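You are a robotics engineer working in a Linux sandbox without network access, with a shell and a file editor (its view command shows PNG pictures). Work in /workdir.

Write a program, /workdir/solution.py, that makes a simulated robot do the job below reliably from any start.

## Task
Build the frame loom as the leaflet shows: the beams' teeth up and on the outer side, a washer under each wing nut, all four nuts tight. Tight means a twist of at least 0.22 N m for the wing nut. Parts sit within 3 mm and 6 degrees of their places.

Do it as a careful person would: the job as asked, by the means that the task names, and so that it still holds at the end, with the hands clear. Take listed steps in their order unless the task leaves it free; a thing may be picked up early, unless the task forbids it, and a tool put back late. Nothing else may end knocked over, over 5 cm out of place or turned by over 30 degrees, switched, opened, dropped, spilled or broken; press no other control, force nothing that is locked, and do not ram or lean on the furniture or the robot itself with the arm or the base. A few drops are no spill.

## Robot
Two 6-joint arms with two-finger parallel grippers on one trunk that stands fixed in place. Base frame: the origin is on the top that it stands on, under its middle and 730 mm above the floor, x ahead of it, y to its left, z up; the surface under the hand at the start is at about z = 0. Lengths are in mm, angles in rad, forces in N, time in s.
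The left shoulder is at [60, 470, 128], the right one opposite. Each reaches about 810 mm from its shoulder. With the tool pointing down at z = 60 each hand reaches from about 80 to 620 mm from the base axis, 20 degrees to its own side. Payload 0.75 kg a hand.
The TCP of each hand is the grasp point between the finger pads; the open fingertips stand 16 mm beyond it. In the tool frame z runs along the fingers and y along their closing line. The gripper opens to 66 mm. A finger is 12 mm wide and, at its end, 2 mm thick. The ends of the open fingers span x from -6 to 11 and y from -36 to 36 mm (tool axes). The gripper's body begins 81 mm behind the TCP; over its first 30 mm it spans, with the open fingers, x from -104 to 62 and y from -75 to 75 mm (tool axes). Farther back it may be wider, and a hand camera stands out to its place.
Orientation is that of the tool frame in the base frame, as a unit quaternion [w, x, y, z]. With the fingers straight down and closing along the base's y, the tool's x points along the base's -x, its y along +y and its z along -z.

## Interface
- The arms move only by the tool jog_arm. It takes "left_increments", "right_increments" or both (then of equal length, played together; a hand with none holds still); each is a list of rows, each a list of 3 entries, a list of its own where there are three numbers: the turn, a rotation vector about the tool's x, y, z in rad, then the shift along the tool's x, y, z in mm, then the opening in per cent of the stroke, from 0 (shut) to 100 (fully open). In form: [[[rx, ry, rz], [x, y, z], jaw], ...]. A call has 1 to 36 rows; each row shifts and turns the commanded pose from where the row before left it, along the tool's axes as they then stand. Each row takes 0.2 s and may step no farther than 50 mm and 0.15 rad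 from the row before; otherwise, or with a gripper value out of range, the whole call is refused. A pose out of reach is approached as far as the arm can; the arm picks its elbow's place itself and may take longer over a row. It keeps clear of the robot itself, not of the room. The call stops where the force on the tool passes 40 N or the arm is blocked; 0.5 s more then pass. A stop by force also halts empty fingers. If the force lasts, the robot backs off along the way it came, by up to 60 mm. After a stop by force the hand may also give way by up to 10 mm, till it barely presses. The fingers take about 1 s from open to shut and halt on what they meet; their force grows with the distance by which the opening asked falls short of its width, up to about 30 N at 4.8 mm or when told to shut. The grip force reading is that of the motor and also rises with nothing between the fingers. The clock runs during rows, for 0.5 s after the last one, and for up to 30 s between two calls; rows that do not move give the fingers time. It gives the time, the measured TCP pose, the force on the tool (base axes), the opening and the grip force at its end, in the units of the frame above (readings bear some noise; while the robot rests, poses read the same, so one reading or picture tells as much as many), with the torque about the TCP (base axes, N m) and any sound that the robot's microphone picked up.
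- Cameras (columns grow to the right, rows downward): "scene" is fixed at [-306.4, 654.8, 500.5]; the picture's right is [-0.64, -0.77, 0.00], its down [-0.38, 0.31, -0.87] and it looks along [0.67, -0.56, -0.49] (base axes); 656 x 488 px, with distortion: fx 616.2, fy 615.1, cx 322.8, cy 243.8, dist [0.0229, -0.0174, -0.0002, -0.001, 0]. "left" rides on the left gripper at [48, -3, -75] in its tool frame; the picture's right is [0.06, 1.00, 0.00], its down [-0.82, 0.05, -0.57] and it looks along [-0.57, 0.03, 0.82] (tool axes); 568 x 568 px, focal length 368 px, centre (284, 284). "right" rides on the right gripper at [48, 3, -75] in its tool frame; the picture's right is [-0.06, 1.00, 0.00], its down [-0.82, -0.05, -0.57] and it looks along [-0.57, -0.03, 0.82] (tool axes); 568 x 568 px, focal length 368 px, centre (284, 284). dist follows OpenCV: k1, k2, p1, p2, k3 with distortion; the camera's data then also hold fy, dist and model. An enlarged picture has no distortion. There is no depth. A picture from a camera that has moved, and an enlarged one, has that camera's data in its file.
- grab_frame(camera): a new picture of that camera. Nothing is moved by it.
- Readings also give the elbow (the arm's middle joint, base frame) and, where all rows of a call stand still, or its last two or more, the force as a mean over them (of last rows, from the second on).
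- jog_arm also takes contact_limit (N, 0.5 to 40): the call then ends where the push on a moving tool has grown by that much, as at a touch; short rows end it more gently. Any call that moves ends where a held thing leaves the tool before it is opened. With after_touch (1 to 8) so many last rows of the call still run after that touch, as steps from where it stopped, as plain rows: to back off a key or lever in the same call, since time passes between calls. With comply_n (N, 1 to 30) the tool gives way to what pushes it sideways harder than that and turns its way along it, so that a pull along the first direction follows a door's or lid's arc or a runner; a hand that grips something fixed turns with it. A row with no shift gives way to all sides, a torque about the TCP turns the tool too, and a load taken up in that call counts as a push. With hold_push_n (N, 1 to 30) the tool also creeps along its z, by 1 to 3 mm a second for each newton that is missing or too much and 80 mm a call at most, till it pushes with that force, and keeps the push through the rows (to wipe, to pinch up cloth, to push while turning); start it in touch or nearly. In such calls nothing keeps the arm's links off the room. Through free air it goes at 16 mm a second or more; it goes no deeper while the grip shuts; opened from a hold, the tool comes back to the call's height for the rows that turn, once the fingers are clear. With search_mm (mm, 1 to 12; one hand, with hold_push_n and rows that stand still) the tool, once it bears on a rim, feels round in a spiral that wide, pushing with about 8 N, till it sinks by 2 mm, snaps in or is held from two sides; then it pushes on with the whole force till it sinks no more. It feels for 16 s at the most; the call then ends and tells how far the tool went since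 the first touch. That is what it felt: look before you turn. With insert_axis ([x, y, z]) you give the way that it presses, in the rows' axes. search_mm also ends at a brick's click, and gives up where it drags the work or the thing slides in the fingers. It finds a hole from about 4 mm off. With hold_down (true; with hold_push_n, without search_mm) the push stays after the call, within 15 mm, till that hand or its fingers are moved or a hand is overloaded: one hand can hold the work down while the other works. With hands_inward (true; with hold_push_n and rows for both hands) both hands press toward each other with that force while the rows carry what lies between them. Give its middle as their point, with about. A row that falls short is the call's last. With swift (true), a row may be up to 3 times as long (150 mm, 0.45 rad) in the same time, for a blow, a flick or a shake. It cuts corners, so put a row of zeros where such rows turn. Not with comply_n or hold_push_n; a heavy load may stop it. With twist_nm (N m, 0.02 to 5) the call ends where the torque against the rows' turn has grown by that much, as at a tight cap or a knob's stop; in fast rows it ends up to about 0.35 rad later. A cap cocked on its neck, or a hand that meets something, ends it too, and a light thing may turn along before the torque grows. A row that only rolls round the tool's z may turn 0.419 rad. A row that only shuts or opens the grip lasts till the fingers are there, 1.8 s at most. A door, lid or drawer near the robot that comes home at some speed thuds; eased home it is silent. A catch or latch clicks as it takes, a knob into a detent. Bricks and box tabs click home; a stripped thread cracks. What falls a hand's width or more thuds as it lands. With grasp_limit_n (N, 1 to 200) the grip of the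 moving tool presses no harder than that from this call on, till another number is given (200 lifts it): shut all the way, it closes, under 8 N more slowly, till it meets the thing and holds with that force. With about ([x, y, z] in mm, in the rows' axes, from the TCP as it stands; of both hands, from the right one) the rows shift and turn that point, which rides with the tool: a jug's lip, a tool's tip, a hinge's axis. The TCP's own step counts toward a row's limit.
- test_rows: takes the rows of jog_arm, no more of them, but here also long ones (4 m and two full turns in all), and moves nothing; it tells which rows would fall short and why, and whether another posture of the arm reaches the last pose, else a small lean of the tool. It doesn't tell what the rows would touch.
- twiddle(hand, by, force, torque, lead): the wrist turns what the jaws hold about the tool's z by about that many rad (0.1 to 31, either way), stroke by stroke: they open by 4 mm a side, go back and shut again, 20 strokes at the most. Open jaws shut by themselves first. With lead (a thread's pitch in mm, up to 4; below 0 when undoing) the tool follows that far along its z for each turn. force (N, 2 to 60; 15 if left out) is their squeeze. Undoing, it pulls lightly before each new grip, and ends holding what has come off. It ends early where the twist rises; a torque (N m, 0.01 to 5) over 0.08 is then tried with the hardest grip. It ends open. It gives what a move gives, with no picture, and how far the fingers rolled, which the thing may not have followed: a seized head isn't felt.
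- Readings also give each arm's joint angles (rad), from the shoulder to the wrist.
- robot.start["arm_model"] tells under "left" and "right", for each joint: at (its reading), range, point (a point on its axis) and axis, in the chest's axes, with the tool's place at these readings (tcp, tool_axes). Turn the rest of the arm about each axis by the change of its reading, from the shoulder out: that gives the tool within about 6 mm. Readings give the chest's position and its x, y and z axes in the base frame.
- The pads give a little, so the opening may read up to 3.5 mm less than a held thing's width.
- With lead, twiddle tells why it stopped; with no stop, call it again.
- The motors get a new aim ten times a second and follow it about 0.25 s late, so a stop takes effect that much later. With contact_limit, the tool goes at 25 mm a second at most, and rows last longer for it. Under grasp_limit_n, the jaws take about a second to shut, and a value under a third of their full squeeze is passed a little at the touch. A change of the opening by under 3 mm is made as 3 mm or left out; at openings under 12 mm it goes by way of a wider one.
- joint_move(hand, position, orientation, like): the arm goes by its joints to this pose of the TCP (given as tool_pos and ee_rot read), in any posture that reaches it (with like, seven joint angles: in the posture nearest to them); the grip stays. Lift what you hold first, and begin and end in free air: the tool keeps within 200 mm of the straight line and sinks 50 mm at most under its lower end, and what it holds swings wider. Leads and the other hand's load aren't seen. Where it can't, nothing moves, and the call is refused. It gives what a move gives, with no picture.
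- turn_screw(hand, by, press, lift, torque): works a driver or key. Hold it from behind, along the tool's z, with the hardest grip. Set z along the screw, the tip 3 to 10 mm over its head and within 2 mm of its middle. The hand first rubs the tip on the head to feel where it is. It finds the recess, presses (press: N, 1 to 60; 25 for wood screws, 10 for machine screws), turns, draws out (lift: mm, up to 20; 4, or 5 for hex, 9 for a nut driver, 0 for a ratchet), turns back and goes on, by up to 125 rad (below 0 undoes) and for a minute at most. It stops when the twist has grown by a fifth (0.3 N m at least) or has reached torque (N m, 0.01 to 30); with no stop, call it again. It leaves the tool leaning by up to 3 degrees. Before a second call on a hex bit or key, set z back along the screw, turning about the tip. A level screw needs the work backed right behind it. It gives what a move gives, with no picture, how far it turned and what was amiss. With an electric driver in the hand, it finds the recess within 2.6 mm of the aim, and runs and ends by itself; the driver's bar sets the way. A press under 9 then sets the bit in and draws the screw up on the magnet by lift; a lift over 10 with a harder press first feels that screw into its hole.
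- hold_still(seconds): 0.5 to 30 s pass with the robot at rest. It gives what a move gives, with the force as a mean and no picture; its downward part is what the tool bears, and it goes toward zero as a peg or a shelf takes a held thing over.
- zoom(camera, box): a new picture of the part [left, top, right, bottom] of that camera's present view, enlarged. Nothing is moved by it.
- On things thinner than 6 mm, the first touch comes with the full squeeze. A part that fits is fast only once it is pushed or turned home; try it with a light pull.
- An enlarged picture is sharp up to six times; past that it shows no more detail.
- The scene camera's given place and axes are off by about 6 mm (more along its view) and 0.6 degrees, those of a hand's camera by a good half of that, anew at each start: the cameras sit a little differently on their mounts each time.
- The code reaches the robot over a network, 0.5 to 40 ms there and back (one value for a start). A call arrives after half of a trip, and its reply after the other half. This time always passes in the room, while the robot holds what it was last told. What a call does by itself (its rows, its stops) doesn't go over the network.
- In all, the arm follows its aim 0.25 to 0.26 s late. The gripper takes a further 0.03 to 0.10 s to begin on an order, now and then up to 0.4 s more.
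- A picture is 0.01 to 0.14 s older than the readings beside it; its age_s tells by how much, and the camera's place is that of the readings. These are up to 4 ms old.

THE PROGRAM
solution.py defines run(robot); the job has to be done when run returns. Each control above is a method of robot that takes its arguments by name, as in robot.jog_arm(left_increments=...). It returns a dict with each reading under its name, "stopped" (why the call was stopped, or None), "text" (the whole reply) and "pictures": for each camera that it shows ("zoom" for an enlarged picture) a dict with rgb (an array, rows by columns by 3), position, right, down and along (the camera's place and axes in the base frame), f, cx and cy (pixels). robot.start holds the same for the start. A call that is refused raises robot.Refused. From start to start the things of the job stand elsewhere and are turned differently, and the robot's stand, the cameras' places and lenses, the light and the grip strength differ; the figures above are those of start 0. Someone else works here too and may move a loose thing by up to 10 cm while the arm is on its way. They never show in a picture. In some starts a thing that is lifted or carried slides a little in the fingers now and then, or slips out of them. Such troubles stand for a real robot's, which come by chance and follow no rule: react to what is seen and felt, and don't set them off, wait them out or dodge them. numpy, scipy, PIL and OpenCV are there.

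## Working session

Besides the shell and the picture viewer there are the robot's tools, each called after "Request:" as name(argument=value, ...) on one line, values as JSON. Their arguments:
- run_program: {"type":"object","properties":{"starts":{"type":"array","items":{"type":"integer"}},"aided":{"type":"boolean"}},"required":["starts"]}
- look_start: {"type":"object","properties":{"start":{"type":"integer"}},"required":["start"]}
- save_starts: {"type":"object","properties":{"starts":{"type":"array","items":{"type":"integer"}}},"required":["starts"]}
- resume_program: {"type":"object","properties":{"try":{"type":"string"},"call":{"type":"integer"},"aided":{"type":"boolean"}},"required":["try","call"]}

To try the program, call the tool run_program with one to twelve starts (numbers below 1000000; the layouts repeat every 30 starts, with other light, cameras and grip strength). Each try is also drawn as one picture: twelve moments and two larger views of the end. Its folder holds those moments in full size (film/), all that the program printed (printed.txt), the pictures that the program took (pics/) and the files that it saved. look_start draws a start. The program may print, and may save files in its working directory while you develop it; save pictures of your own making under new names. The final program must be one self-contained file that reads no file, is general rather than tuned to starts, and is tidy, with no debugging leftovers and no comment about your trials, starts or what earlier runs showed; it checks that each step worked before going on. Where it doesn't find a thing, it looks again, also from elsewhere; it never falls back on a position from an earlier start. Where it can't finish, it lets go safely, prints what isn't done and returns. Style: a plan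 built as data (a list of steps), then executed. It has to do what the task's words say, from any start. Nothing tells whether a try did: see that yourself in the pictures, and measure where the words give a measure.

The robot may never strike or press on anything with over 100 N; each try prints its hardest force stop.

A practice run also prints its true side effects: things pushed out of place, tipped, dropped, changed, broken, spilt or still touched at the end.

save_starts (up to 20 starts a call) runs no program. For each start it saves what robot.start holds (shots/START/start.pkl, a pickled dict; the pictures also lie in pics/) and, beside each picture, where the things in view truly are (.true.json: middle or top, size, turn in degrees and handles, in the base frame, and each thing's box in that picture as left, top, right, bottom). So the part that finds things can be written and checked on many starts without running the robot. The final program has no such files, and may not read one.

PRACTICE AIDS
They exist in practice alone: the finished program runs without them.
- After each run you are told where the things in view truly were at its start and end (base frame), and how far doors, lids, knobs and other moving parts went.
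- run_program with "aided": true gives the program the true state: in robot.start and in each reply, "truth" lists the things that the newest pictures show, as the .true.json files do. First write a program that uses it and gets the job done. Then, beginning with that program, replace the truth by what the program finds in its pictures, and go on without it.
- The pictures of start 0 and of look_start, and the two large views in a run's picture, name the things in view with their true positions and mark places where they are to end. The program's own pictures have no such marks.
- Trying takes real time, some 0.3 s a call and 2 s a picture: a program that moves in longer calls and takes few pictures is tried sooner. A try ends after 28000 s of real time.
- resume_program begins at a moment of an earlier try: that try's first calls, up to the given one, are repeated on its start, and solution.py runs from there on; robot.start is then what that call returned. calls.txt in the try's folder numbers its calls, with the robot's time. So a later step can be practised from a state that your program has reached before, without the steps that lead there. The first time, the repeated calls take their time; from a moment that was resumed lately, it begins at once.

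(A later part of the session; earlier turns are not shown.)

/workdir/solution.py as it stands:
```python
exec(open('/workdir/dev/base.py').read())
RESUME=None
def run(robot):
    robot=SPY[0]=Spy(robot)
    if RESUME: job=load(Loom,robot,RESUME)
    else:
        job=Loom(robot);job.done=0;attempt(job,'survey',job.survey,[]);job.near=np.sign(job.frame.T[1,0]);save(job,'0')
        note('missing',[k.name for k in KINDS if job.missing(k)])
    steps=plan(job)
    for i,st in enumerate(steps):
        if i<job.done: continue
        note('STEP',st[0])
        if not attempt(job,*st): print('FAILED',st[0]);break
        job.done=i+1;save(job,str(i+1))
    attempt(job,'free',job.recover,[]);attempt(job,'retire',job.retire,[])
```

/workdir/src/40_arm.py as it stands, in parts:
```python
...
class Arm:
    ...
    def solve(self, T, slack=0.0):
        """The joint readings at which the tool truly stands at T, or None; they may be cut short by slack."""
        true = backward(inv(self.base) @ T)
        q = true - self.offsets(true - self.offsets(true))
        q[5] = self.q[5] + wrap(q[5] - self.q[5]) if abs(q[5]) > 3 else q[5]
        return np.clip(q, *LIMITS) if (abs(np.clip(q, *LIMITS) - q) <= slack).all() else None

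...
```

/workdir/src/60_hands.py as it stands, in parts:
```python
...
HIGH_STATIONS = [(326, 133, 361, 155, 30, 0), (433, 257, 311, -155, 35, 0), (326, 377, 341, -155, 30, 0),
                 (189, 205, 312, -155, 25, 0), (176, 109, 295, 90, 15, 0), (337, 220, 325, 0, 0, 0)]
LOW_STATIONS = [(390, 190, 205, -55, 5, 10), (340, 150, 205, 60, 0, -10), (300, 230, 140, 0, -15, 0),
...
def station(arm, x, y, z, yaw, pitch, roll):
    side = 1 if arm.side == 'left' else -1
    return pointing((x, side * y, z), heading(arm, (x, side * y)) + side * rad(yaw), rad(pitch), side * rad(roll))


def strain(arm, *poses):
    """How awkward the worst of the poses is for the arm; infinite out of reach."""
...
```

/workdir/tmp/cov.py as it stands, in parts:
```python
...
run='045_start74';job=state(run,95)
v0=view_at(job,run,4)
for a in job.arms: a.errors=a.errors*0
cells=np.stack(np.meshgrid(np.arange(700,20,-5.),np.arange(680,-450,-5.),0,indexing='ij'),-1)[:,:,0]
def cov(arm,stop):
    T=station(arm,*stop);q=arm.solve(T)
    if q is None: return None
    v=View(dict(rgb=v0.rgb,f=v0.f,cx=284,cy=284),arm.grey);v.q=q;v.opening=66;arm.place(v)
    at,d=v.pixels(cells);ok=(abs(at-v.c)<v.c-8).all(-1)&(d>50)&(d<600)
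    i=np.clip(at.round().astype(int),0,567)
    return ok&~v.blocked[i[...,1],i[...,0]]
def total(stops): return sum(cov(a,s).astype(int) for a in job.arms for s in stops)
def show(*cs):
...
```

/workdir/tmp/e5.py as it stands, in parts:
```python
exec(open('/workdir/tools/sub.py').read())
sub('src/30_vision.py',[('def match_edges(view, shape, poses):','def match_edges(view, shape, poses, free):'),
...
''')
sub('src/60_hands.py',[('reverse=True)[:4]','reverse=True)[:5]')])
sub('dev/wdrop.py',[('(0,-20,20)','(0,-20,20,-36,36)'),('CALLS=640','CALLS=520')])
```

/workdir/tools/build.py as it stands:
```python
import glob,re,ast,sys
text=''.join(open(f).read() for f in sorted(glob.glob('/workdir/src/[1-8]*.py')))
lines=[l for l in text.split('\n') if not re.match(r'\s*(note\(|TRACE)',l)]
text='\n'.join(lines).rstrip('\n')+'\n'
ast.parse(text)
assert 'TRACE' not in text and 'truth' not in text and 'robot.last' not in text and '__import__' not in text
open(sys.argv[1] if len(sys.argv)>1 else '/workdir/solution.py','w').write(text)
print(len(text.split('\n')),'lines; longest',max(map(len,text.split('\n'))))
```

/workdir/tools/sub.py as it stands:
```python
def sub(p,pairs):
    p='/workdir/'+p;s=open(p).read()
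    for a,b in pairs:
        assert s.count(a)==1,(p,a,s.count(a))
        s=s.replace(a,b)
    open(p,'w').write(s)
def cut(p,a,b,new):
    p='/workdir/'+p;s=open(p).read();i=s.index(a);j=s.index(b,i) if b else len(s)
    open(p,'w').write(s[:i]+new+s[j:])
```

View /workdir/tmp/a.png

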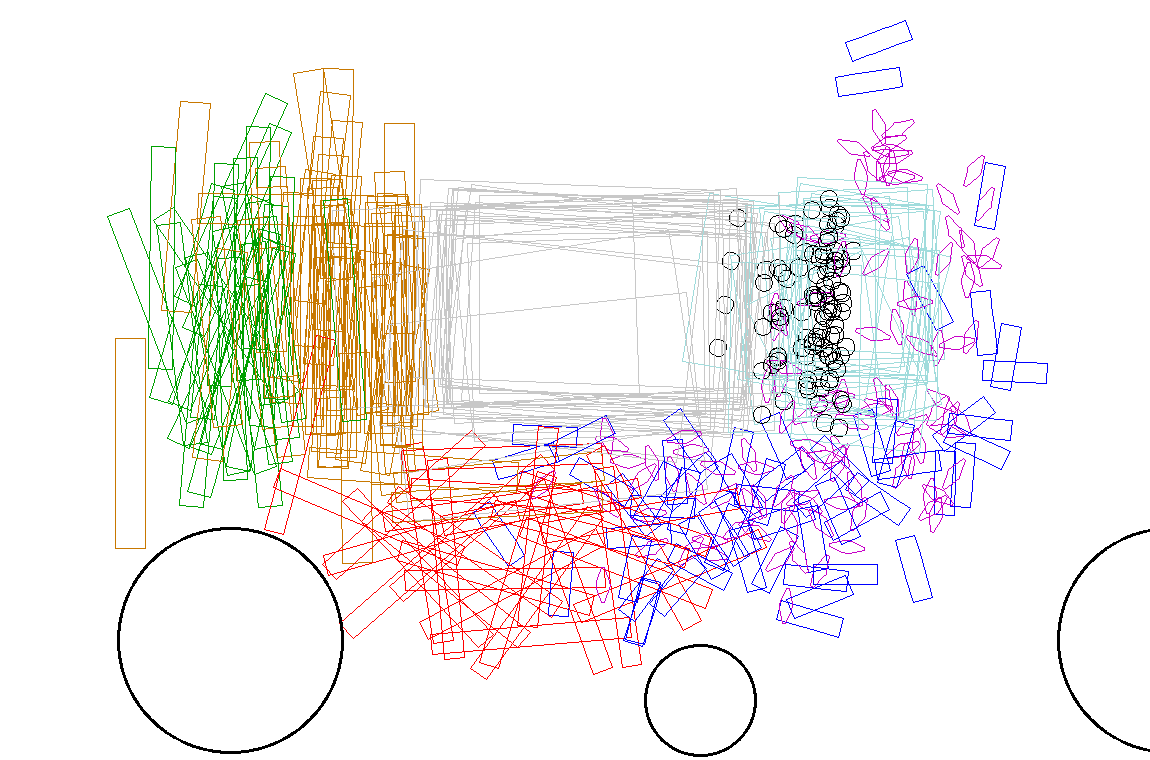

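```bash
cd /workdir && sed -i 's/view_at(job,run,4)/view_at(job,run,20)/' tmp/cov.py && python3 tmp/cov.py; sed -n 200,299p src/30_vision.py
```

```text
def spread_about(T, centre, mm, degrees):
    """The covariance of T if it swings about centre."""
    A = np.eye(6)
    A[:3, 3:] = np.cross(np.eye(3), T[:3, 3] - centre).T
    return A @ spread_of(mm, mm, degrees, degrees) @ A.T


def on_bench(point):
    return 20 < point[0] < 700 and -420 < point[1] < 620


def patches(view, kind, free, level):
    """The middles of the patches of the kind's colour, largest first, with their share of its size."""
    mask = ((view.likeness(kind.stuffs[0]) > 0.5) & free).astype(np.uint8)
    mask = cv2.morphologyEx(mask, cv2.MORPH_CLOSE, np.ones((5, 5)))
    _, _, stats, middles = cv2.connectedComponentsWithStats(mask)
    sides = np.sort(np.ptp(kind.shape.tips, axis=0))
    found = []
    for area, middle in zip(stats[1:, 4], middles[1:]):
        point = view.ground(middle, level + kind.shape.middle[2])
        share = area / view.scale(point) ** 2 / (sides[1] * sides[2])
        if 0.1 < share < 2.5 and area > 25 and norm(point - view.T[:3, 3]) < 650 and on_bench(point):
            found.append((share, point))
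    return sorted(found, key=lambda patch: -patch[0])


def match(view, kind, rests, centre, free, level):
    """The likeliest poses near centre, by laying the kind's outline on its colours."""
    half, play, grain = 56, 36, kind.shape.size / 40
    steps = np.arange(-half - play, half + play) * grain
    plane = np.stack(np.meshgrid(centre[0] + steps, centre[1] + steps, centre[2]), -1)[:, :, 0]
    at = view.pixels(plane)[0].astype(np.float32)
    layers = {stuff: cv2.remap((view.likeness(stuff) - 0.4) * free, at, None, cv2.INTER_LINEAR)
              for stuff in kind.stuffs}

    def project(points):
        pixels, depth = view.pixels(points)
        return (view.ground(pixels, centre[2]) - centre)[:, :2] / grain + half, depth

    peaks = []
    for rest in rests:
        ring = []
        for yaw in np.arange(0, kind.period, rad(5 if kind.shape.size > 50 else 15)):
            T = flat(centre[0], centre[1], yaw, level) @ rest
            stencil = view.paint(kind.shape, T, project, (2 * half, 2 * half))
            score = sum(cv2.matchTemplate(layer, (stencil == stuff).astype(np.float32), cv2.TM_CCORR)
                        for stuff, layer in layers.items())
            _, best, _, (i, j) = cv2.minMaxLoc(score)
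            ring.append((best, shift((i - play) * grain, (j - play) * grain) @ T))
        peaks += [peak for i, peak in enumerate(ring)
                  if peak[0] >= max(ring[i - 1][0], ring[(i + 1) % len(ring)][0])]
    peaks.sort(key=lambda peak: -peak[0])
    return [T for score, T in peaks[:2 + 2 * len(rests)] if score > 0.85 * peaks[0][0] > 0]


def specks(view, free):
    """How much, and at which pixels, things stand out that are nowhere longer than a washer."""
    light = view.smooth(0.7).mean(-1) / np.float32(np.exp(view.grey).mean())
    half = int(13 * view.f / view.T[2, 3])
    ends = [np.round(half * rot_z(a)[:2, 0]).astype(int) for a in np.arange(12) * np.pi / 12]
    strokes = [cv2.line(np.zeros((2 * half + 1,) * 2, np.uint8), (half + end).tolist(), (half - end).tolist(), 1)
               for end in ends]
    rise = light - np.max([cv2.morphologyEx(light, cv2.MORPH_OPEN, stroke) for stroke in strokes], 0)
    dip = np.min([cv2.morphologyEx(light, cv2.MORPH_CLOSE, stroke) for stroke in strokes], 0) - light
    score = cv2.GaussianBlur(np.clip(np.maximum(rise, dip) - 0.03, 0, 0.3) * free, (0, 0), half / 3)
    rows, columns = np.nonzero((score == cv2.dilate(score, np.ones((2 * half + 1,) * 2))) & (score > 0.002))
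    return list(zip(score[rows, columns], np.c_[columns, rows]))


def match_edges(view, shape, poses, free):
    """The poses, each shifted on the level to where its contour lies best on the picture's edges; best first."""
    grain = view.scale(poses[0][:3, 3]) / 2.5
    small = cv2.resize(view.smooth(0.6 * grain), None, fx=1 / grain, fy=1 / grain, interpolation=cv2.INTER_AREA)
    gx, gy = (cv2.Sobel(small / np.exp(view.grey).astype(np.float32), -1, i, 1 - i) / 8 for i in (1, 0))
    layers = np.stack([dot(gx, gx) - dot(gy, gy), 2 * dot(gx, gy)], -1) / (dot(gx, gx) + dot(gy, gy) + 0.001)[..., None]
    layers *= cv2.resize(free.astype(np.float32), small.shape[1::-1])[..., None]
    half, found = int(2.5 * shape.size) + 3, []
    for T in poses:
        eye, centre = apply(inv(T), view.T[:3, 3]), view.pixels(T[:3, 3])[0]
        X, out, shows = shape.outline(eye)
        at, beside = (view.pixels(apply(T, points[shows]))[0] for points in (X, X + 0.1 * out))
        nx, ny = unit(beside - at).T
        stencil = np.zeros((2 * half + 1, 2 * half + 1, 2), np.float32)
        columns, rows = np.clip((at - centre) / grain + half, 0, 2 * half).round().astype(int).T
        stencil[rows, columns] = np.c_[nx * nx - ny * ny, 2 * nx * ny]
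        score = cv2.matchTemplate(layers, stencil, cv2.TM_CCORR) / norm(stencil)
        _, best, _, corner = cv2.minMaxLoc(score)
        found.append((best, pose(T[:3, :3], view.ground((np.add(corner, half) + 0.5) * grain - 0.5, T[2, 3]))))
    return [T for _, T in sorted(found, key=lambda peak: -peak[0])]


def filling(view, kind, T, free):
    """How much of the thing shows in the picture, and how much of that has the right colour."""
    painted = view.paint(kind.shape, T)
    whole = view.paint(kind.shape, T, lambda points: (view.pixels(points)[0] / 4 + 200, view.pixels(points)[1]),
                       (540, 540))
    shows = (painted == kind.stuffs[0]) & free
    if not shows.any():
        return 0.0, 0.0
    return shows.sum() / max(shows.sum(), 16 * (whole == kind.stuffs[0]).sum()), view.likeness(kind.stuffs[0])[shows].mean()
```

View /workdir/tmp/a.png

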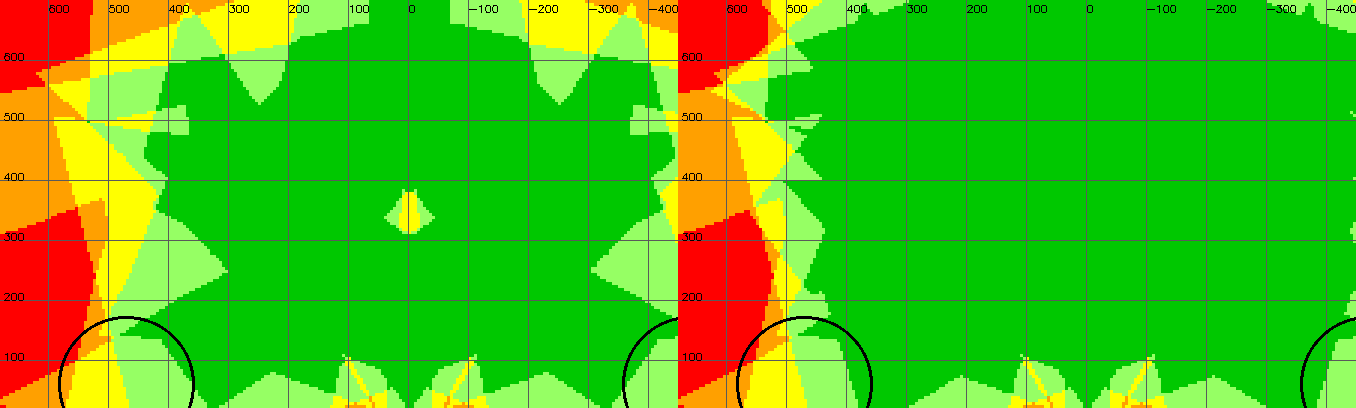

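```bash
cd /workdir && cat > tmp/cov2.py <<'E'
exec(open('/workdir/tmp/cov.py').read().split("if __name__")[0])
arm=job.left
rng=np.random.default_rng(0)
reg=(cells[...,0]>140)&(cells[...,0]<640)&(cells[...,1]>440)&(cells[...,1]<635)&(norm(cells[...,:2]-[60,470],axis=-1)>120)
base=total(HIGH_STATIONS)
C=[]
for _ in range(2500):
    s=(rng.integers(20,41)*10,rng.integers(38,62)*10,rng.integers(29,37)*10,rng.choice([-155,-120,-90,-60,-30,0,30,60,90,120,155]),rng.choice([0,10,20,25,30,35]),0)
    T=station(arm,*s)
    if strain(arm,T)>.6: continue
    c=cov(arm,s);C.append((s,c[reg]))
print(len(C))
b=base[reg]
def val(t): return np.array([0,1,1.6,1.8,1.9])[np.minimum(t,4)].mean()
C.sort(key=lambda c:-val(b+c[1]))
for s,c in C[:8]: print(s,c.mean(),val(b+c),arm.solve(station(arm,*s)))
best=max(((val(b+c+d),s,t) for s,c in C[:40] for t,d in C[:200]),key=lambda x:x[0]);print(best)
show(total(HIGH_STATIONS+[C[0][0]]),total(HIGH_STATIONS+list(best[1:])))
for s in HIGH_STATIONS+[PARKED]: print(s,arm.solve(station(arm,*s)))
E
python3 tmp/cov2.py
```

```text
1932
(np.int64(390), np.int64(540), np.int64(340), np.int64(155), np.int64(30), 0) 1.0 1.557661623108666 [ 0.38 -0.32  1.62 -0.29  1.41 -2.55]
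(np.int64(350), np.int64(550), np.int64(330), np.int64(155), np.int64(35), 0) 1.0 1.557661623108666 [ 0.51 -0.49  1.81 -0.38  1.33 -2.47]
(np.int64(260), np.int64(590), np.int64(340), np.int64(-60), np.int64(10), 0) 1.0 1.557661623108666 [ 0.42 -0.29  1.51  0.16  2.03  0.99]
(np.int64(210), np.int64(520), np.int64(320), np.int64(-30), np.int64(10), 0) 1.0 1.557661623108666 [ 0.23 -0.51  1.75  0.08  2.06  0.46]
(np.int64(280), np.int64(520), np.int64(320), np.int64(-30), np.int64(20), 0) 1.0 1.557661623108666 [ 0.1  -0.21  1.53  0.16  2.14  0.47]
(np.int64(200), np.int64(510), np.int64(300), np.int64(0), np.int64(20), 0) 1.0 1.557661623108666 [ 0.28 -0.46  1.81 -0.    2.14  0.  ]
(np.int64(230), np.int64(520), np.int64(350), np.int64(-30), np.int64(10), 0) 1.0 1.557661623108666 [ 0.2  -0.42  1.57  0.09  2.14  0.48]
(np.int64(250), np.int64(470), np.int64(350), np.int64(30), np.int64(10), 0) 1.0 1.557661623108666 [ 0.08 -0.38  1.54 -0.09  2.13 -0.49]
(np.float64(1.7973590096286107), (np.int64(390), np.int64(540), np.int64(340), np.int64(155), np.int64(30), 0), (np.int64(390), np.int64(540), np.int64(340), np.int64(155), np.int64(30), 0))
(326, 133, 361, 155, 30, 0) [-0.78  0.    1.2  -0.27  1.48 -2.62]
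(433, 257, 311, -155, 35, 0) [-0.67 -0.09  1.52  0.35  1.21  2.52]
(326, 377, 341, -155, 30, 0) [-0.55 -0.49  1.75  0.31  1.46  2.52]
(189, 205, 312, -155, 25, 0) [-1.28 -0.43  1.77  0.24  1.43  2.55]
(176, 109, 295, 90, 15, 0) [-1.12  0.1   1.24 -0.27  1.83 -1.5 ]
(337, 220, 325, 0, 0, 0) [-0.73  0.11  1.1   0.    1.93  0.  ]
(260, 470, 230, 0, 0, 0) [ 0.   -0.53  2.06  0.    1.61 -0.  ]
```

View /workdir/tmp/a.png

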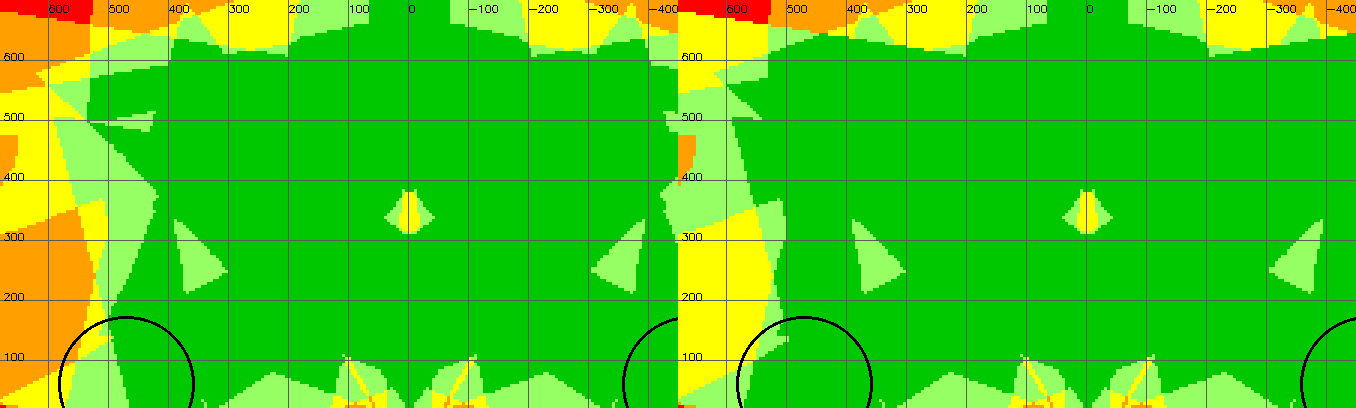

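```bash
cd /workdir && python3 - <<'E'
exec(open('/workdir/tools/sub.py').read())
sub('src/60_hands.py',[("""(176, 109, 295, 90, 15, 0), (337, 220, 325, 0, 0, 0)]""","""(176, 109, 295, 90, 15, 0), (337, 220, 325, 0, 0, 0),
                 (350, 550, 330, 155, 35, 0), (250, 470, 340, 30, 10, 0)]""")])
E
python3 tools/build.py && python3 -m pyflakes solution.py 2>/dev/null | head
```

```text
2303 lines; longest 134
```

Request:
run_program(starts=[74,104])

```text
start 74: the program ran to its end; ended at 1691 s after 1214 calls; force stops 0; side effects: none; picture: runs/047_start74/film.png
truly, at the start (base frame, mm): loom frame middle [396.0, 214.0, 23.0], turned -88.0 degrees; warp beam middle [402.0, 407.0, 12.0], turned -93.0 degrees; warp beam middle [257.0, 570.0, 12.0], turned 90.0 degrees; washer middle [352.0, -18.0, 17.0], turned 81.0 degrees; washer middle [395.0, -25.0, 17.0], turned 81.0 degrees; washer middle [439.0, -31.0, 17.0], turned 81.0 degrees; washer middle [482.0, -38.0, 17.0], turned 81.0 degrees; heddle block middle [133.0, 0.0, 20.0], turned 62.0 degrees; heddle block middle [264.0, 155.0, 20.0], turned 88.0 degrees; heddle bar middle [336.0, 482.0, 12.0], turned -79.0 degrees; lease stick middle [132.0, 282.0, 5.0], turned -47.0 degrees; wing nut middle [248.0, -140.0, 7.0], turned 28.0 degrees; wing nut middle [473.0, -93.0, 15.0], turned -129.0 degrees; wing nut middle [486.0, -180.0, 7.0], turned 27.0 degrees; wing nut middle [226.0, 28.0, 7.0], turned -169.0 degrees; parts board middle [412.0, -60.0, 8.0], turned -99.0 degrees
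truly, at the end (base frame, mm): loom frame middle [379.0, 258.0, 23.0], turned -88.0 degrees; warp beam middle [376.0, 388.0, 31.0], turned 92.0 degrees; warp beam middle [383.0, 129.0, 31.0], turned -88.0 degrees; washer middle [298.0, 126.0, 37.0], turned -30.0 degrees; washer middle [468.0, 131.0, 37.0], turned 93.0 degrees; heddle block middle [465.0, 236.0, 40.0], turned -89.0 degrees; heddle block middle [295.0, 231.0, 40.0], turned -89.0 degrees; heddle bar middle [379.0, 234.0, 52.0], turned -88.0 degrees; lease stick middle [377.0, 318.0, 25.0], turned 92.0 degrees; wing nut middle [298.0, 126.0, 46.0], turned -148.0 degrees; wing nut middle [460.0, 391.0, 47.0], turned -84.0 degrees; wing nut middle [468.0, 131.0, 47.0], turned -175.0 degrees; wing nut middle [290.0, 386.0, 47.0], turned -26.0 degrees; kit box left lid wing middle [259.0, -446.0, 2.0], turned to 0.0 degrees (shut 90.0, open 0.0); kit box left back ear middle [249.0, -546.0, 2.0], turned to 0.0 degrees (shut 90.0, open 0.0); kit box lid middle [370.0, -449.0, 2.0], turned to 0.0 degrees (shut 90.0, open 0.0)
truly, parts that move: kit box lid flap turns from 90 (shut) to 0 (open) degrees: 0 at the start, 0 to 0 on the way, 0 at the end; kit box lid turns from 90 (shut) to 0 (open) degrees: 0 at the start, 0 to 0 on the way, 0 at the end; kit box left lid wing turns from 90 (shut) to 0 (open) degrees: 0 at the start, 0 to 0 on the way, 0 at the end; kit box back wall turns from 90 (shut) to 0 (open) degrees: -0 at the start, -0 to -0 on the way, -0 at the end; kit box left back ear turns from 90 (shut) to 0 (open) degrees: 0 at the start, 0 to 0 on the way, 0 at the end
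washer 4: the heddle block is not where it was
washer 4: there is no room to take the washer
wing nut 2: the wing nut does not lie as it seemed to
wing nut 4: the wing nut does not lie as it seemed to
The loom is built.

start 104: the program ran to its end; ended at 893 s after 525 calls; force stops 0; side effects: none; picture: runs/047_start104/film.png
truly, at the start (base frame, mm): loom frame middle [396.0, 214.0, 23.0], turned -88.0 degrees; warp beam middle [402.0, 407.0, 12.0], turned -93.0 degrees; warp beam middle [257.0, 570.0, 12.0], turned 90.0 degrees; washer middle [352.0, -18.0, 17.0], turned 81.0 degrees; washer middle [395.0, -25.0, 17.0], turned 81.0 degrees; washer middle [439.0, -31.0, 17.0], turned 81.0 degrees; washer middle [482.0, -38.0, 17.0], turned 81.0 degrees; heddle block middle [133.0, 0.0, 20.0], turned 62.0 degrees; heddle block middle [264.0, 155.0, 20.0], turned 88.0 degrees; heddle bar middle [336.0, 482.0, 12.0], turned -79.0 degrees; lease stick middle [132.0, 282.0, 5.0], turned -47.0 degrees; wing nut middle [248.0, -140.0, 7.0], turned 28.0 degrees; wing nut middle [473.0, -93.0, 15.0], turned -129.0 degrees; wing nut middle [486.0, -180.0, 7.0], turned 27.0 degrees; wing nut middle [226.0, 28.0, 7.0], turned -169.0 degrees; parts board middle [412.0, -60.0, 8.0], turned -99.0 degrees
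truly, at the end (base frame, mm): loom frame middle [383.0, 262.0, 23.0], turned -88.0 degrees; warp beam middle [378.0, 391.0, 32.0], turned 92.0 degrees; warp beam middle [387.0, 131.0, 32.0], turned -88.0 degrees; washer middle [293.0, 389.0, 37.0], turned -150.0 degrees; washer middle [463.0, 395.0, 37.0], turned -26.0 degrees; washer middle [137.0, -1.0, 25.0], turned 37.0 degrees; washer middle [302.0, 129.0, 37.0], turned 155.0 degrees; heddle block middle [134.0, 1.0, 20.0], turned 62.0 degrees; heddle block middle [264.0, 155.0, 20.0], turned 88.0 degrees; heddle bar middle [336.0, 482.0, 12.0], turned -79.0 degrees; lease stick middle [132.0, 282.0, 5.0], turned -47.0 degrees; wing nut middle [248.0, -140.0, 7.0], turned 28.0 degrees; wing nut middle [471.0, -95.0, 15.0], turned -129.0 degrees; wing nut middle [486.0, -180.0, 7.0], turned 27.0 degrees; wing nut middle [226.0, 28.0, 7.0], turned -169.0 degrees; kit box left lid wing middle [259.0, -446.0, 2.0], turned to 0.0 degrees (shut 90.0, open 0.0)
truly, parts that move: kit box lid flap turns from 90 (shut) to 0 (open) degrees: 0 at the start, 0 to 0 on the way, 0 at the end; kit box left lid wing turns from 90 (shut) to 0 (open) degrees: 0 at the start, 0 to 0 on the way, 0 at the end; kit box lid turns from 90 (shut) to 0 (open) degrees: 0 at the start, 0 to 0 on the way, 0 at the end; kit box back wall turns from 90 (shut) to 0 (open) degrees: -0 at the start, -0 to -0 on the way, -0 at the end
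first warp beam: stopped in row 3 (left hand): the held thing left the tool; the commanded pose is now the measured one
washer 3: the washer is not where it was
washer 4: no washer can be taken
washer 4: no washer can be taken
washer 4: no washer can be taken
washer 4: no washer can be taken
washer 4: no washer can be taken
washer 4: no washer can be taken
washer 4: no washer can be taken
washer 4: no washer can be taken
washer 4: no washer can be taken
washer 4: no washer can be taken
washer 4: no washer can be taken
washer 4: no washer can be taken
washer 4: no washer can be taken
washer 4: no washer can be taken
washer 4: no washer can be taken
washer 4: no washer can be taken
washer 4: no washer can be taken
washer 4: no washer can be taken
washer 4: no washer can be taken
washer 4: no washer can be taken
washer 4: no washer can be taken
washer 4: no washer can be taken
washer 4: no washer can be taken
washer 4: no washer can be taken
washer 4: no washer can be taken
washer 4: no washer can be taken
washer 4: no washer can be taken
washer 4: no washer can be taken
washer 4: no washer can be taken
washer 4: no washer can be taken
Not done: washer 4, wing nut 1, wing nut 2, wing nut 3, wing nut 4, lease stick, heddle block 1, heddle block 2, heddle bar
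```

```bash
cd /workdir && cat tools/film.py; ls runs/047_start104 runs/047_start104/pics | tail -30 | tr '\n' ' '; sed -n '380,470p' runs/047_start104/calls.txt | tr '\n' ';' | cut -c1-3000
```

```text
import sys,glob,cv2,numpy as np
ims=[]
size=int(sys.argv[1]);cols=int(sys.argv[2])
for a in sys.argv[3:]:
    run,idx=a.split(':');fs=sorted(glob.glob(f'/workdir/runs/{run}/film/*'))
    for i in idx.split(','):
        im=cv2.imread(fs[int(i)]);im=cv2.resize(im,(size,size*3//4),interpolation=cv2.INTER_AREA);cv2.putText(im,run[-2:]+' '+fs[int(i)].split('/')[-1],(5,15),0,.5,(0,255,255));ims.append(im)
while len(ims)%cols: ims.append(0*ims[0])
cv2.imwrite('/workdir/tmp/a.jpg',np.vstack([np.hstack(ims[i:i+cols]) for i in range(0,len(ims),cols)]))
519_zoom.json 519_zoom.png 523_zoom.json 523_zoom.png 528_zoom.json 528_zoom.png 531_zoom.json 531_zoom.png 535_zoom.json 535_zoom.png 539_zoom.json 539_zoom.png 542_zoom.json 542_zoom.png 547_zoom.json 547_zoom.png 551_zoom.json 551_zoom.png 554_zoom.json 554_zoom.png 558_zoom.json 558_zoom.png 563_zoom.json 563_zoom.png 566_zoom.json 566_zoom.png 570_zoom.json 570_zoom.png 574_zoom.json 574_zoom.png 380 549.6 s jog_arm;381 550.5 s jog_arm;382 551.7 s jog_arm;383 555.1 s jog_arm;384 562.1 s jog_arm;385 562.8 s jog_arm;386 562.8 s zoom;387 564.1 s jog_arm;388 564.8 s jog_arm;389 566.3 s jog_arm;390 567.6 s jog_arm;391 568.8 s jog_arm;392 569.7 s jog_arm;393 570.7 s jog_arm;394 578.4 s jog_arm;395 583.7 s jog_arm;396 584.4 s jog_arm;397 584.5 s zoom;398 584.5 s zoom;399 585.3 s jog_arm;400 586.0 s jog_arm;401 587.3 s jog_arm;402 588.5 s jog_arm;403 589.6 s jog_arm;404 591.7 s jog_arm;405 592.4 s jog_arm;406 592.4 s zoom;407 592.5 s zoom;408 593.2 s jog_arm;409 594.2 s jog_arm;410 595.3 s jog_arm;411 596.0 s jog_arm;412 596.0 s zoom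;413 596.1 s zoom;414 602.4 s jog_arm;415 606.0 s jog_arm;416 606.7 s jog_arm;417 606.7 s zoom;418 613.0 s jog_arm;419 618.0 s jog_arm;420 618.7 s jog_arm;421 618.7 s zoom;422 626.1 s jog_arm;423 629.9 s jog_arm;424 630.6 s jog_arm;425 630.6 s zoom;426 635.0 s jog_arm;427 635.7 s jog_arm;428 635.7 s zoom;429 641.3 s jog_arm;430 646.2 s jog_arm;431 647.0 s jog_arm;432 647.0 s zoom;433 654.3 s jog_arm;434 658.0 s jog_arm;435 658.7 s jog_arm;436 658.8 s zoom;437 662.9 s jog_arm;438 663.6 s jog_arm;439 663.6 s zoom;440 669.6 s jog_arm;441 674.6 s jog_arm;442 675.3 s jog_arm;443 675.3 s zoom;444 682.0 s jog_arm;445 685.8 s jog_arm;446 686.5 s jog_arm;447 686.5 s zoom;448 691.0 s jog_arm;449 691.8 s jog_arm;450 691.8 s zoom;451 698.1 s jog_arm;452 703.0 s jog_arm;453 703.8 s jog_arm;454 703.8 s zoom;455 711.0 s jog_arm;456 714.8 s jog_arm;457 715.5 s jog_arm;458 715.5 s zoom;459 720.3 s jog_arm;460 721.0 s jog_arm;461 721.1 s zoom;462 726.8 s jog_arm;463 731.7 s jog_arm;464 732.5 s jog_arm;465 732.5 s zoom;466 740.2 s jog_arm;467 743.9 s jog_arm;468 744.6 s jog_arm;469 744.7 s zoom;470 749.0 s jog_arm;
```

View /workdir/runs/047_start104/film.png

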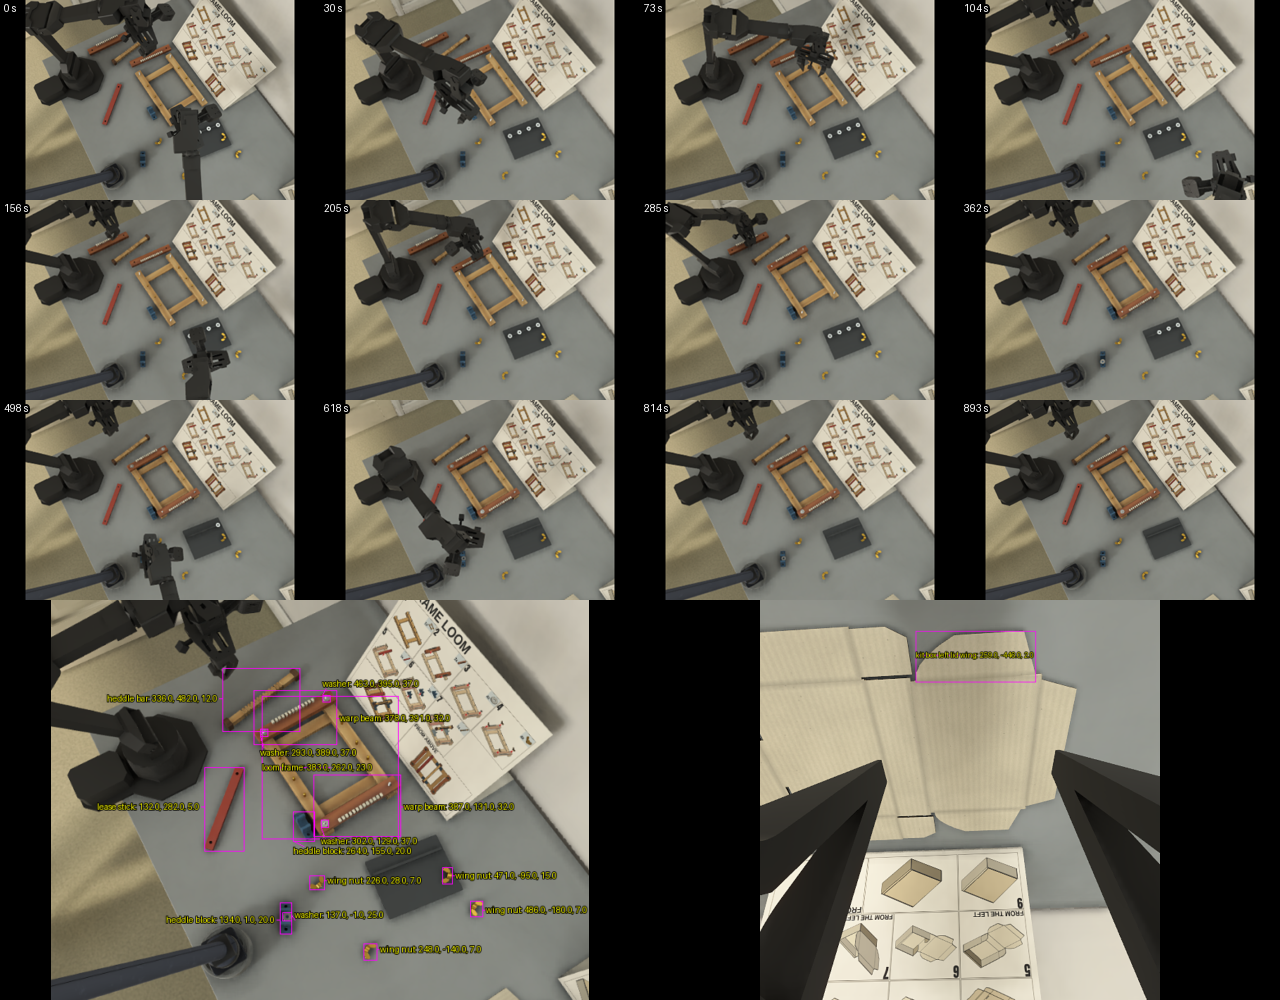

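```bash
cd /workdir && cat > tools/pics.py <<'E'
import sys,glob,cv2,os,numpy as np
run=sys.argv[1];size=int(sys.argv[2]);cols=int(sys.argv[3]);a,b=float(sys.argv[4]),float(sys.argv[5])
d='/workdir/runs/'+run
cs=[(int(l.split()[0]),float(l.split()[1])) for l in open(d+'/calls.txt') if l.split()[-1] in('zoom','grab_frame')]
ps=[p for p in sorted(glob.glob(d+'/pics/*.png'),key=lambda p:int(os.path.basename(p).split('_')[0])) if not os.path.basename(p).startswith('000')]
ps=ps[len(ps)-len(cs):];cs=cs[len(cs)-len(ps):]
ims=[]
for (c,t),p in zip(cs,ps):
    if a<=t<=b:
        im=cv2.resize(cv2.imread(p),(size,size),interpolation=cv2.INTER_AREA);cv2.putText(im,'%d t%.0f'%(c,t),(5,15),0,.5,(0,255,255));ims.append(im)
print(len(ims))
while len(ims)%cols: ims.append(0*ims[0])
cv2.imwrite('/workdir/tmp/a.jpg',np.vstack([np.hstack(ims[i:i+cols]) for i in range(0,len(ims),cols)]))
E
python3 tools/pics.py 047_start104 280 5 415 545
```

```text
16
```

View /workdir/tmp/a.jpg

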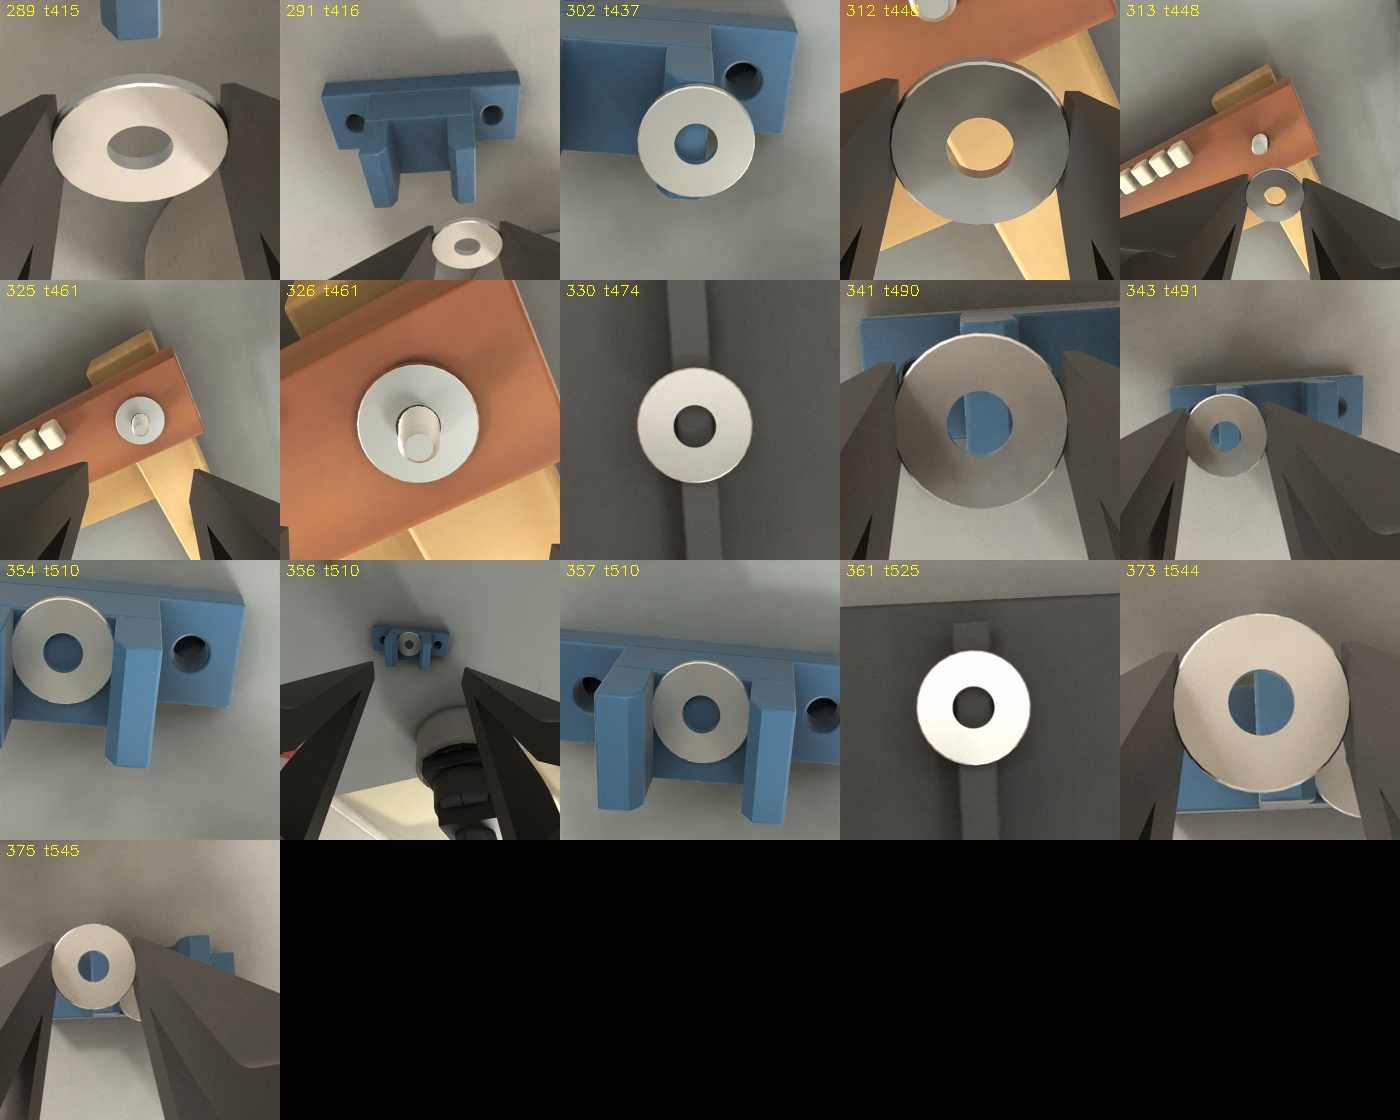

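```bash
cd /workdir && cat runs/04[2-5]_*/log.txt | grep TROUBLE | sed 's/.*TROUBLE //; s/[0-9] / /g; s/row.*hand)//' | cut -c1-110 | sort | uniq -c | sort -rn | head -40; cat dev/wdrop.py; cat dev/chaos.py; cat tools/sum.py
```

```text
     30 second warp beam no warp beam can be taken 
     29 wing nut  the wing nut does not lie as it seemed to 
     14 wing nut  the wing nut is not where it was 
      9 wing nut  stopped in : the held thing left the tool; the commanded pose is now the measured one 
      5 wing nut  there is no room to take the wing nut 
      5 wing nut  the fingers missed the wing nut on its bolt 
      5 wing nut  the fingers missed the wing nut 
      1 washer  stopped in : the held thing left the tool; the commanded pose is now the measured one 
      1 lease stick the lease stick is not where it was 
      1 lease stick stopped in : the held thing left the tool; the commanded pose is now the measured one 
      1 heddle block  the heddle block is not where it was 
      1 frame within reach stopped in : the held thing left the tool; the commanded pose is now the measured one 
      1 first warp beam the warp beam is not where it was 
      1 first warp beam stopped in : the held thing left the tool; the commanded pose is now the measured one 
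exec(open('/workdir/dev/base.py').read())
KIND=WASHER;CALLS=520
def run(robot):
    rng=np.random.default_rng(int(abs(robot.start['left_tool_pos'][0]*1000+robot.start['right_tool_pos'][1]*10)))
    robot=SPY[0]=Spy(robot)
    job=Loom(robot);job.done=0;attempt(job,'survey',job.survey,[]);save(job,'0');B=dict(t=None,n=0)
    def cycle():
        if B['t'] is None or B['t'].lost and B['t'].tried['search']>=2:
            if B['t']: note('GIVEUP',B['t'],B['t'].T,truth_of(B['t'],B['t'].T))
            B['t']=job.loose(KIND)[0]
        t=B['t']
        for _ in range(4):
            if t.lost: job.search(KIND)
            if t.lost: raise Trouble('lost')
            hs=[h for h in job.holds(job.arms,t,MOVING,(0,-20,20,-36,36)) if h.cost<2 and job.fits_in(h)] if t.upright else []
            if hs: break
            note('PREP',t,t.T)
            if not (not t.upright and job.roll_over(t,RELAY) or job.drag(t) or job.tip_off(t)):
                job.inspect([t]);raise Trouble('no way')
        h=hs[0];job.pick(h);arm=h.arm
        for _ in range(200):
            o=rng.choice([x for x in job.things if x.kind in KINDS and x is not t]+job.all(BOARD)*3+job.all(FRAME)*3+job.all(BLOCK))
            p=apply(o.T,o.shape.skin[rng.integers(len(o.shape.skin))])+rng.normal(0,7,3);p[2]=rng.uniform(62,100)
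            T=pointing(p,heading(arm,p)+rng.uniform(-2,2),rng.uniform(-.3,.3))
            if 130<p[0]<480 and -280<p[1]<480 and strain(arm,T)<1.2 and job.room(arm,T,40,10)>=10: break
        else: T=shift(z=60)@arm.T
        job.travel(arm,T);note('CHAOS',t,t.T);arm.grip(34);B['n']+=1
        job.empty(arm);save(job,str(B['n']));job.recover()
    while robot.n<CALLS and job.loose(KIND):
        t0=B['n'];note('STEP')
        for i in range(6):
            try:
                if i: job.recover()
                cycle();break
            except (Trouble,Stopped) as e: note('TROUBLE',e)
            if robot.n>CALLS: break
        else:
            note('STUCK',B['t'].T,truth_of(B['t'],B['t'].T));B['t'].parent=job.frame;B['t'].local=inv(job.frame.T)@B['t'].local;B['t']=None
exec(open('/workdir/dev/base.py').read())
MODES=[({WASHER:4},('wing nut','lease','heddle')),({NUT:4},('washer','wing nut 4','lease','heddle')),({STICK:3,BLOCK:2,BAR:1},('washer','wing nut'))]
OVER=0.6
def run(robot):
    rng=np.random.default_rng(int(abs(robot.start['left_tool_pos'][0]*1000+robot.start['right_tool_pos'][1]*10)))
    st=int(''.join(c for c in os.getcwd().split('start')[-1] if c.isdigit()) or 0) if 'start' in os.getcwd() else int(rng.integers(3))
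    DROP,SKIP=MODES[st%3];print('mode',[k.name for k in DROP])
    pick,follow=Hands.pick,Arm.follow;B={}
    def pick2(s,hold):
        pick(s,hold);k=hold.thing.kind;B.clear()
        if DROP.get(k,0)>0 and rng.random()<0.6: B['n']=int(rng.integers(1,10));B['over']=rng.random()<OVER and hold.arm.side=='left'
    def follow2(a,path,jaw=None,learn=True):
        if a.held and 'n' in B:
            for i,q in enumerate(path):
                p=apply(inv(job.frame.T)@a.tool_at(q),a.held.local[:3,3])
                B['n']-=(abs(p[0])<165 and abs(p[1])<110) if B['over'] else 0.8
                if B['n']<=0:
                    B.clear();follow(a,path[:i+1],jaw,learn);DROP[a.held.kind]-=1
                    if a.held.kind is STICK and a.T[2,3]>60 and rng.random()<.6:
                        q=a.solve(shift(z=25)@a.T@pose(rot_x(rng.choice([-.6,.6]))))
                        if q is not None: follow(a,joint_steps(a.q,q,30))
                    note('CHAOS',a.held,a.held.T)
                    a.grip(min(STROKE,a.opening+12));raise Stopped('chaos')
        follow(a,path,jaw,learn)
    Hands.pick,Arm.follow=pick2,follow2
    robot=SPY[0]=Spy(robot)
    job=Loom(robot);job.done=0;attempt(job,'survey',job.survey,[]);save(job,'0')
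    for i,st in enumerate(plan(job)):
        if st[0].startswith(SKIP): continue
        note('STEP',st[0])
        if st[0].startswith('wing'): st=(st[0],job.mount,st[2])
        if not attempt(job,*st): print('FAILED',st[0]);break
        job.done=i+1;save(job,str(i+1))
        if robot.n>800: break
    attempt(job,'free',job.recover,[]);attempt(job,'retire',job.retire,[])
import sys,glob,re,collections
for r in sorted(glob.glob('/workdir/runs/%s_*'%sys.argv[1])):
    L=open(r+'/log.txt').read().splitlines()
    pe=collections.defaultdict(list);n=0;tw=[];last=None
    for l in L:
        m=re.match(r'\d+ t\d+ PECK (.*?) \(',l)
        if m: n+=1;k=m.group(1)
        if ' CONFIRM' in l and n: pe[k].append(n);n=0
        if ' TWIST ' in l: last=(last or [])+[l.split()[4]]
        if ' CONFIRM' in l and last: tw.append('/'.join(last[-2:]));last=None
    c=lambda w:sum((' %s '%w) in l for l in L)
    print(r.split('/')[-1],L[-1].split()[:2],'pecks',' '.join(k.split()[-1]+':'+','.join(map(str,v)) for k,v in pe.items()),'| tw',' '.join(tw),'| stand',c('STAND'),'move',c('MOVE'),'drag',c('DRAG'),'trouble',c('TROUBLE'))
```

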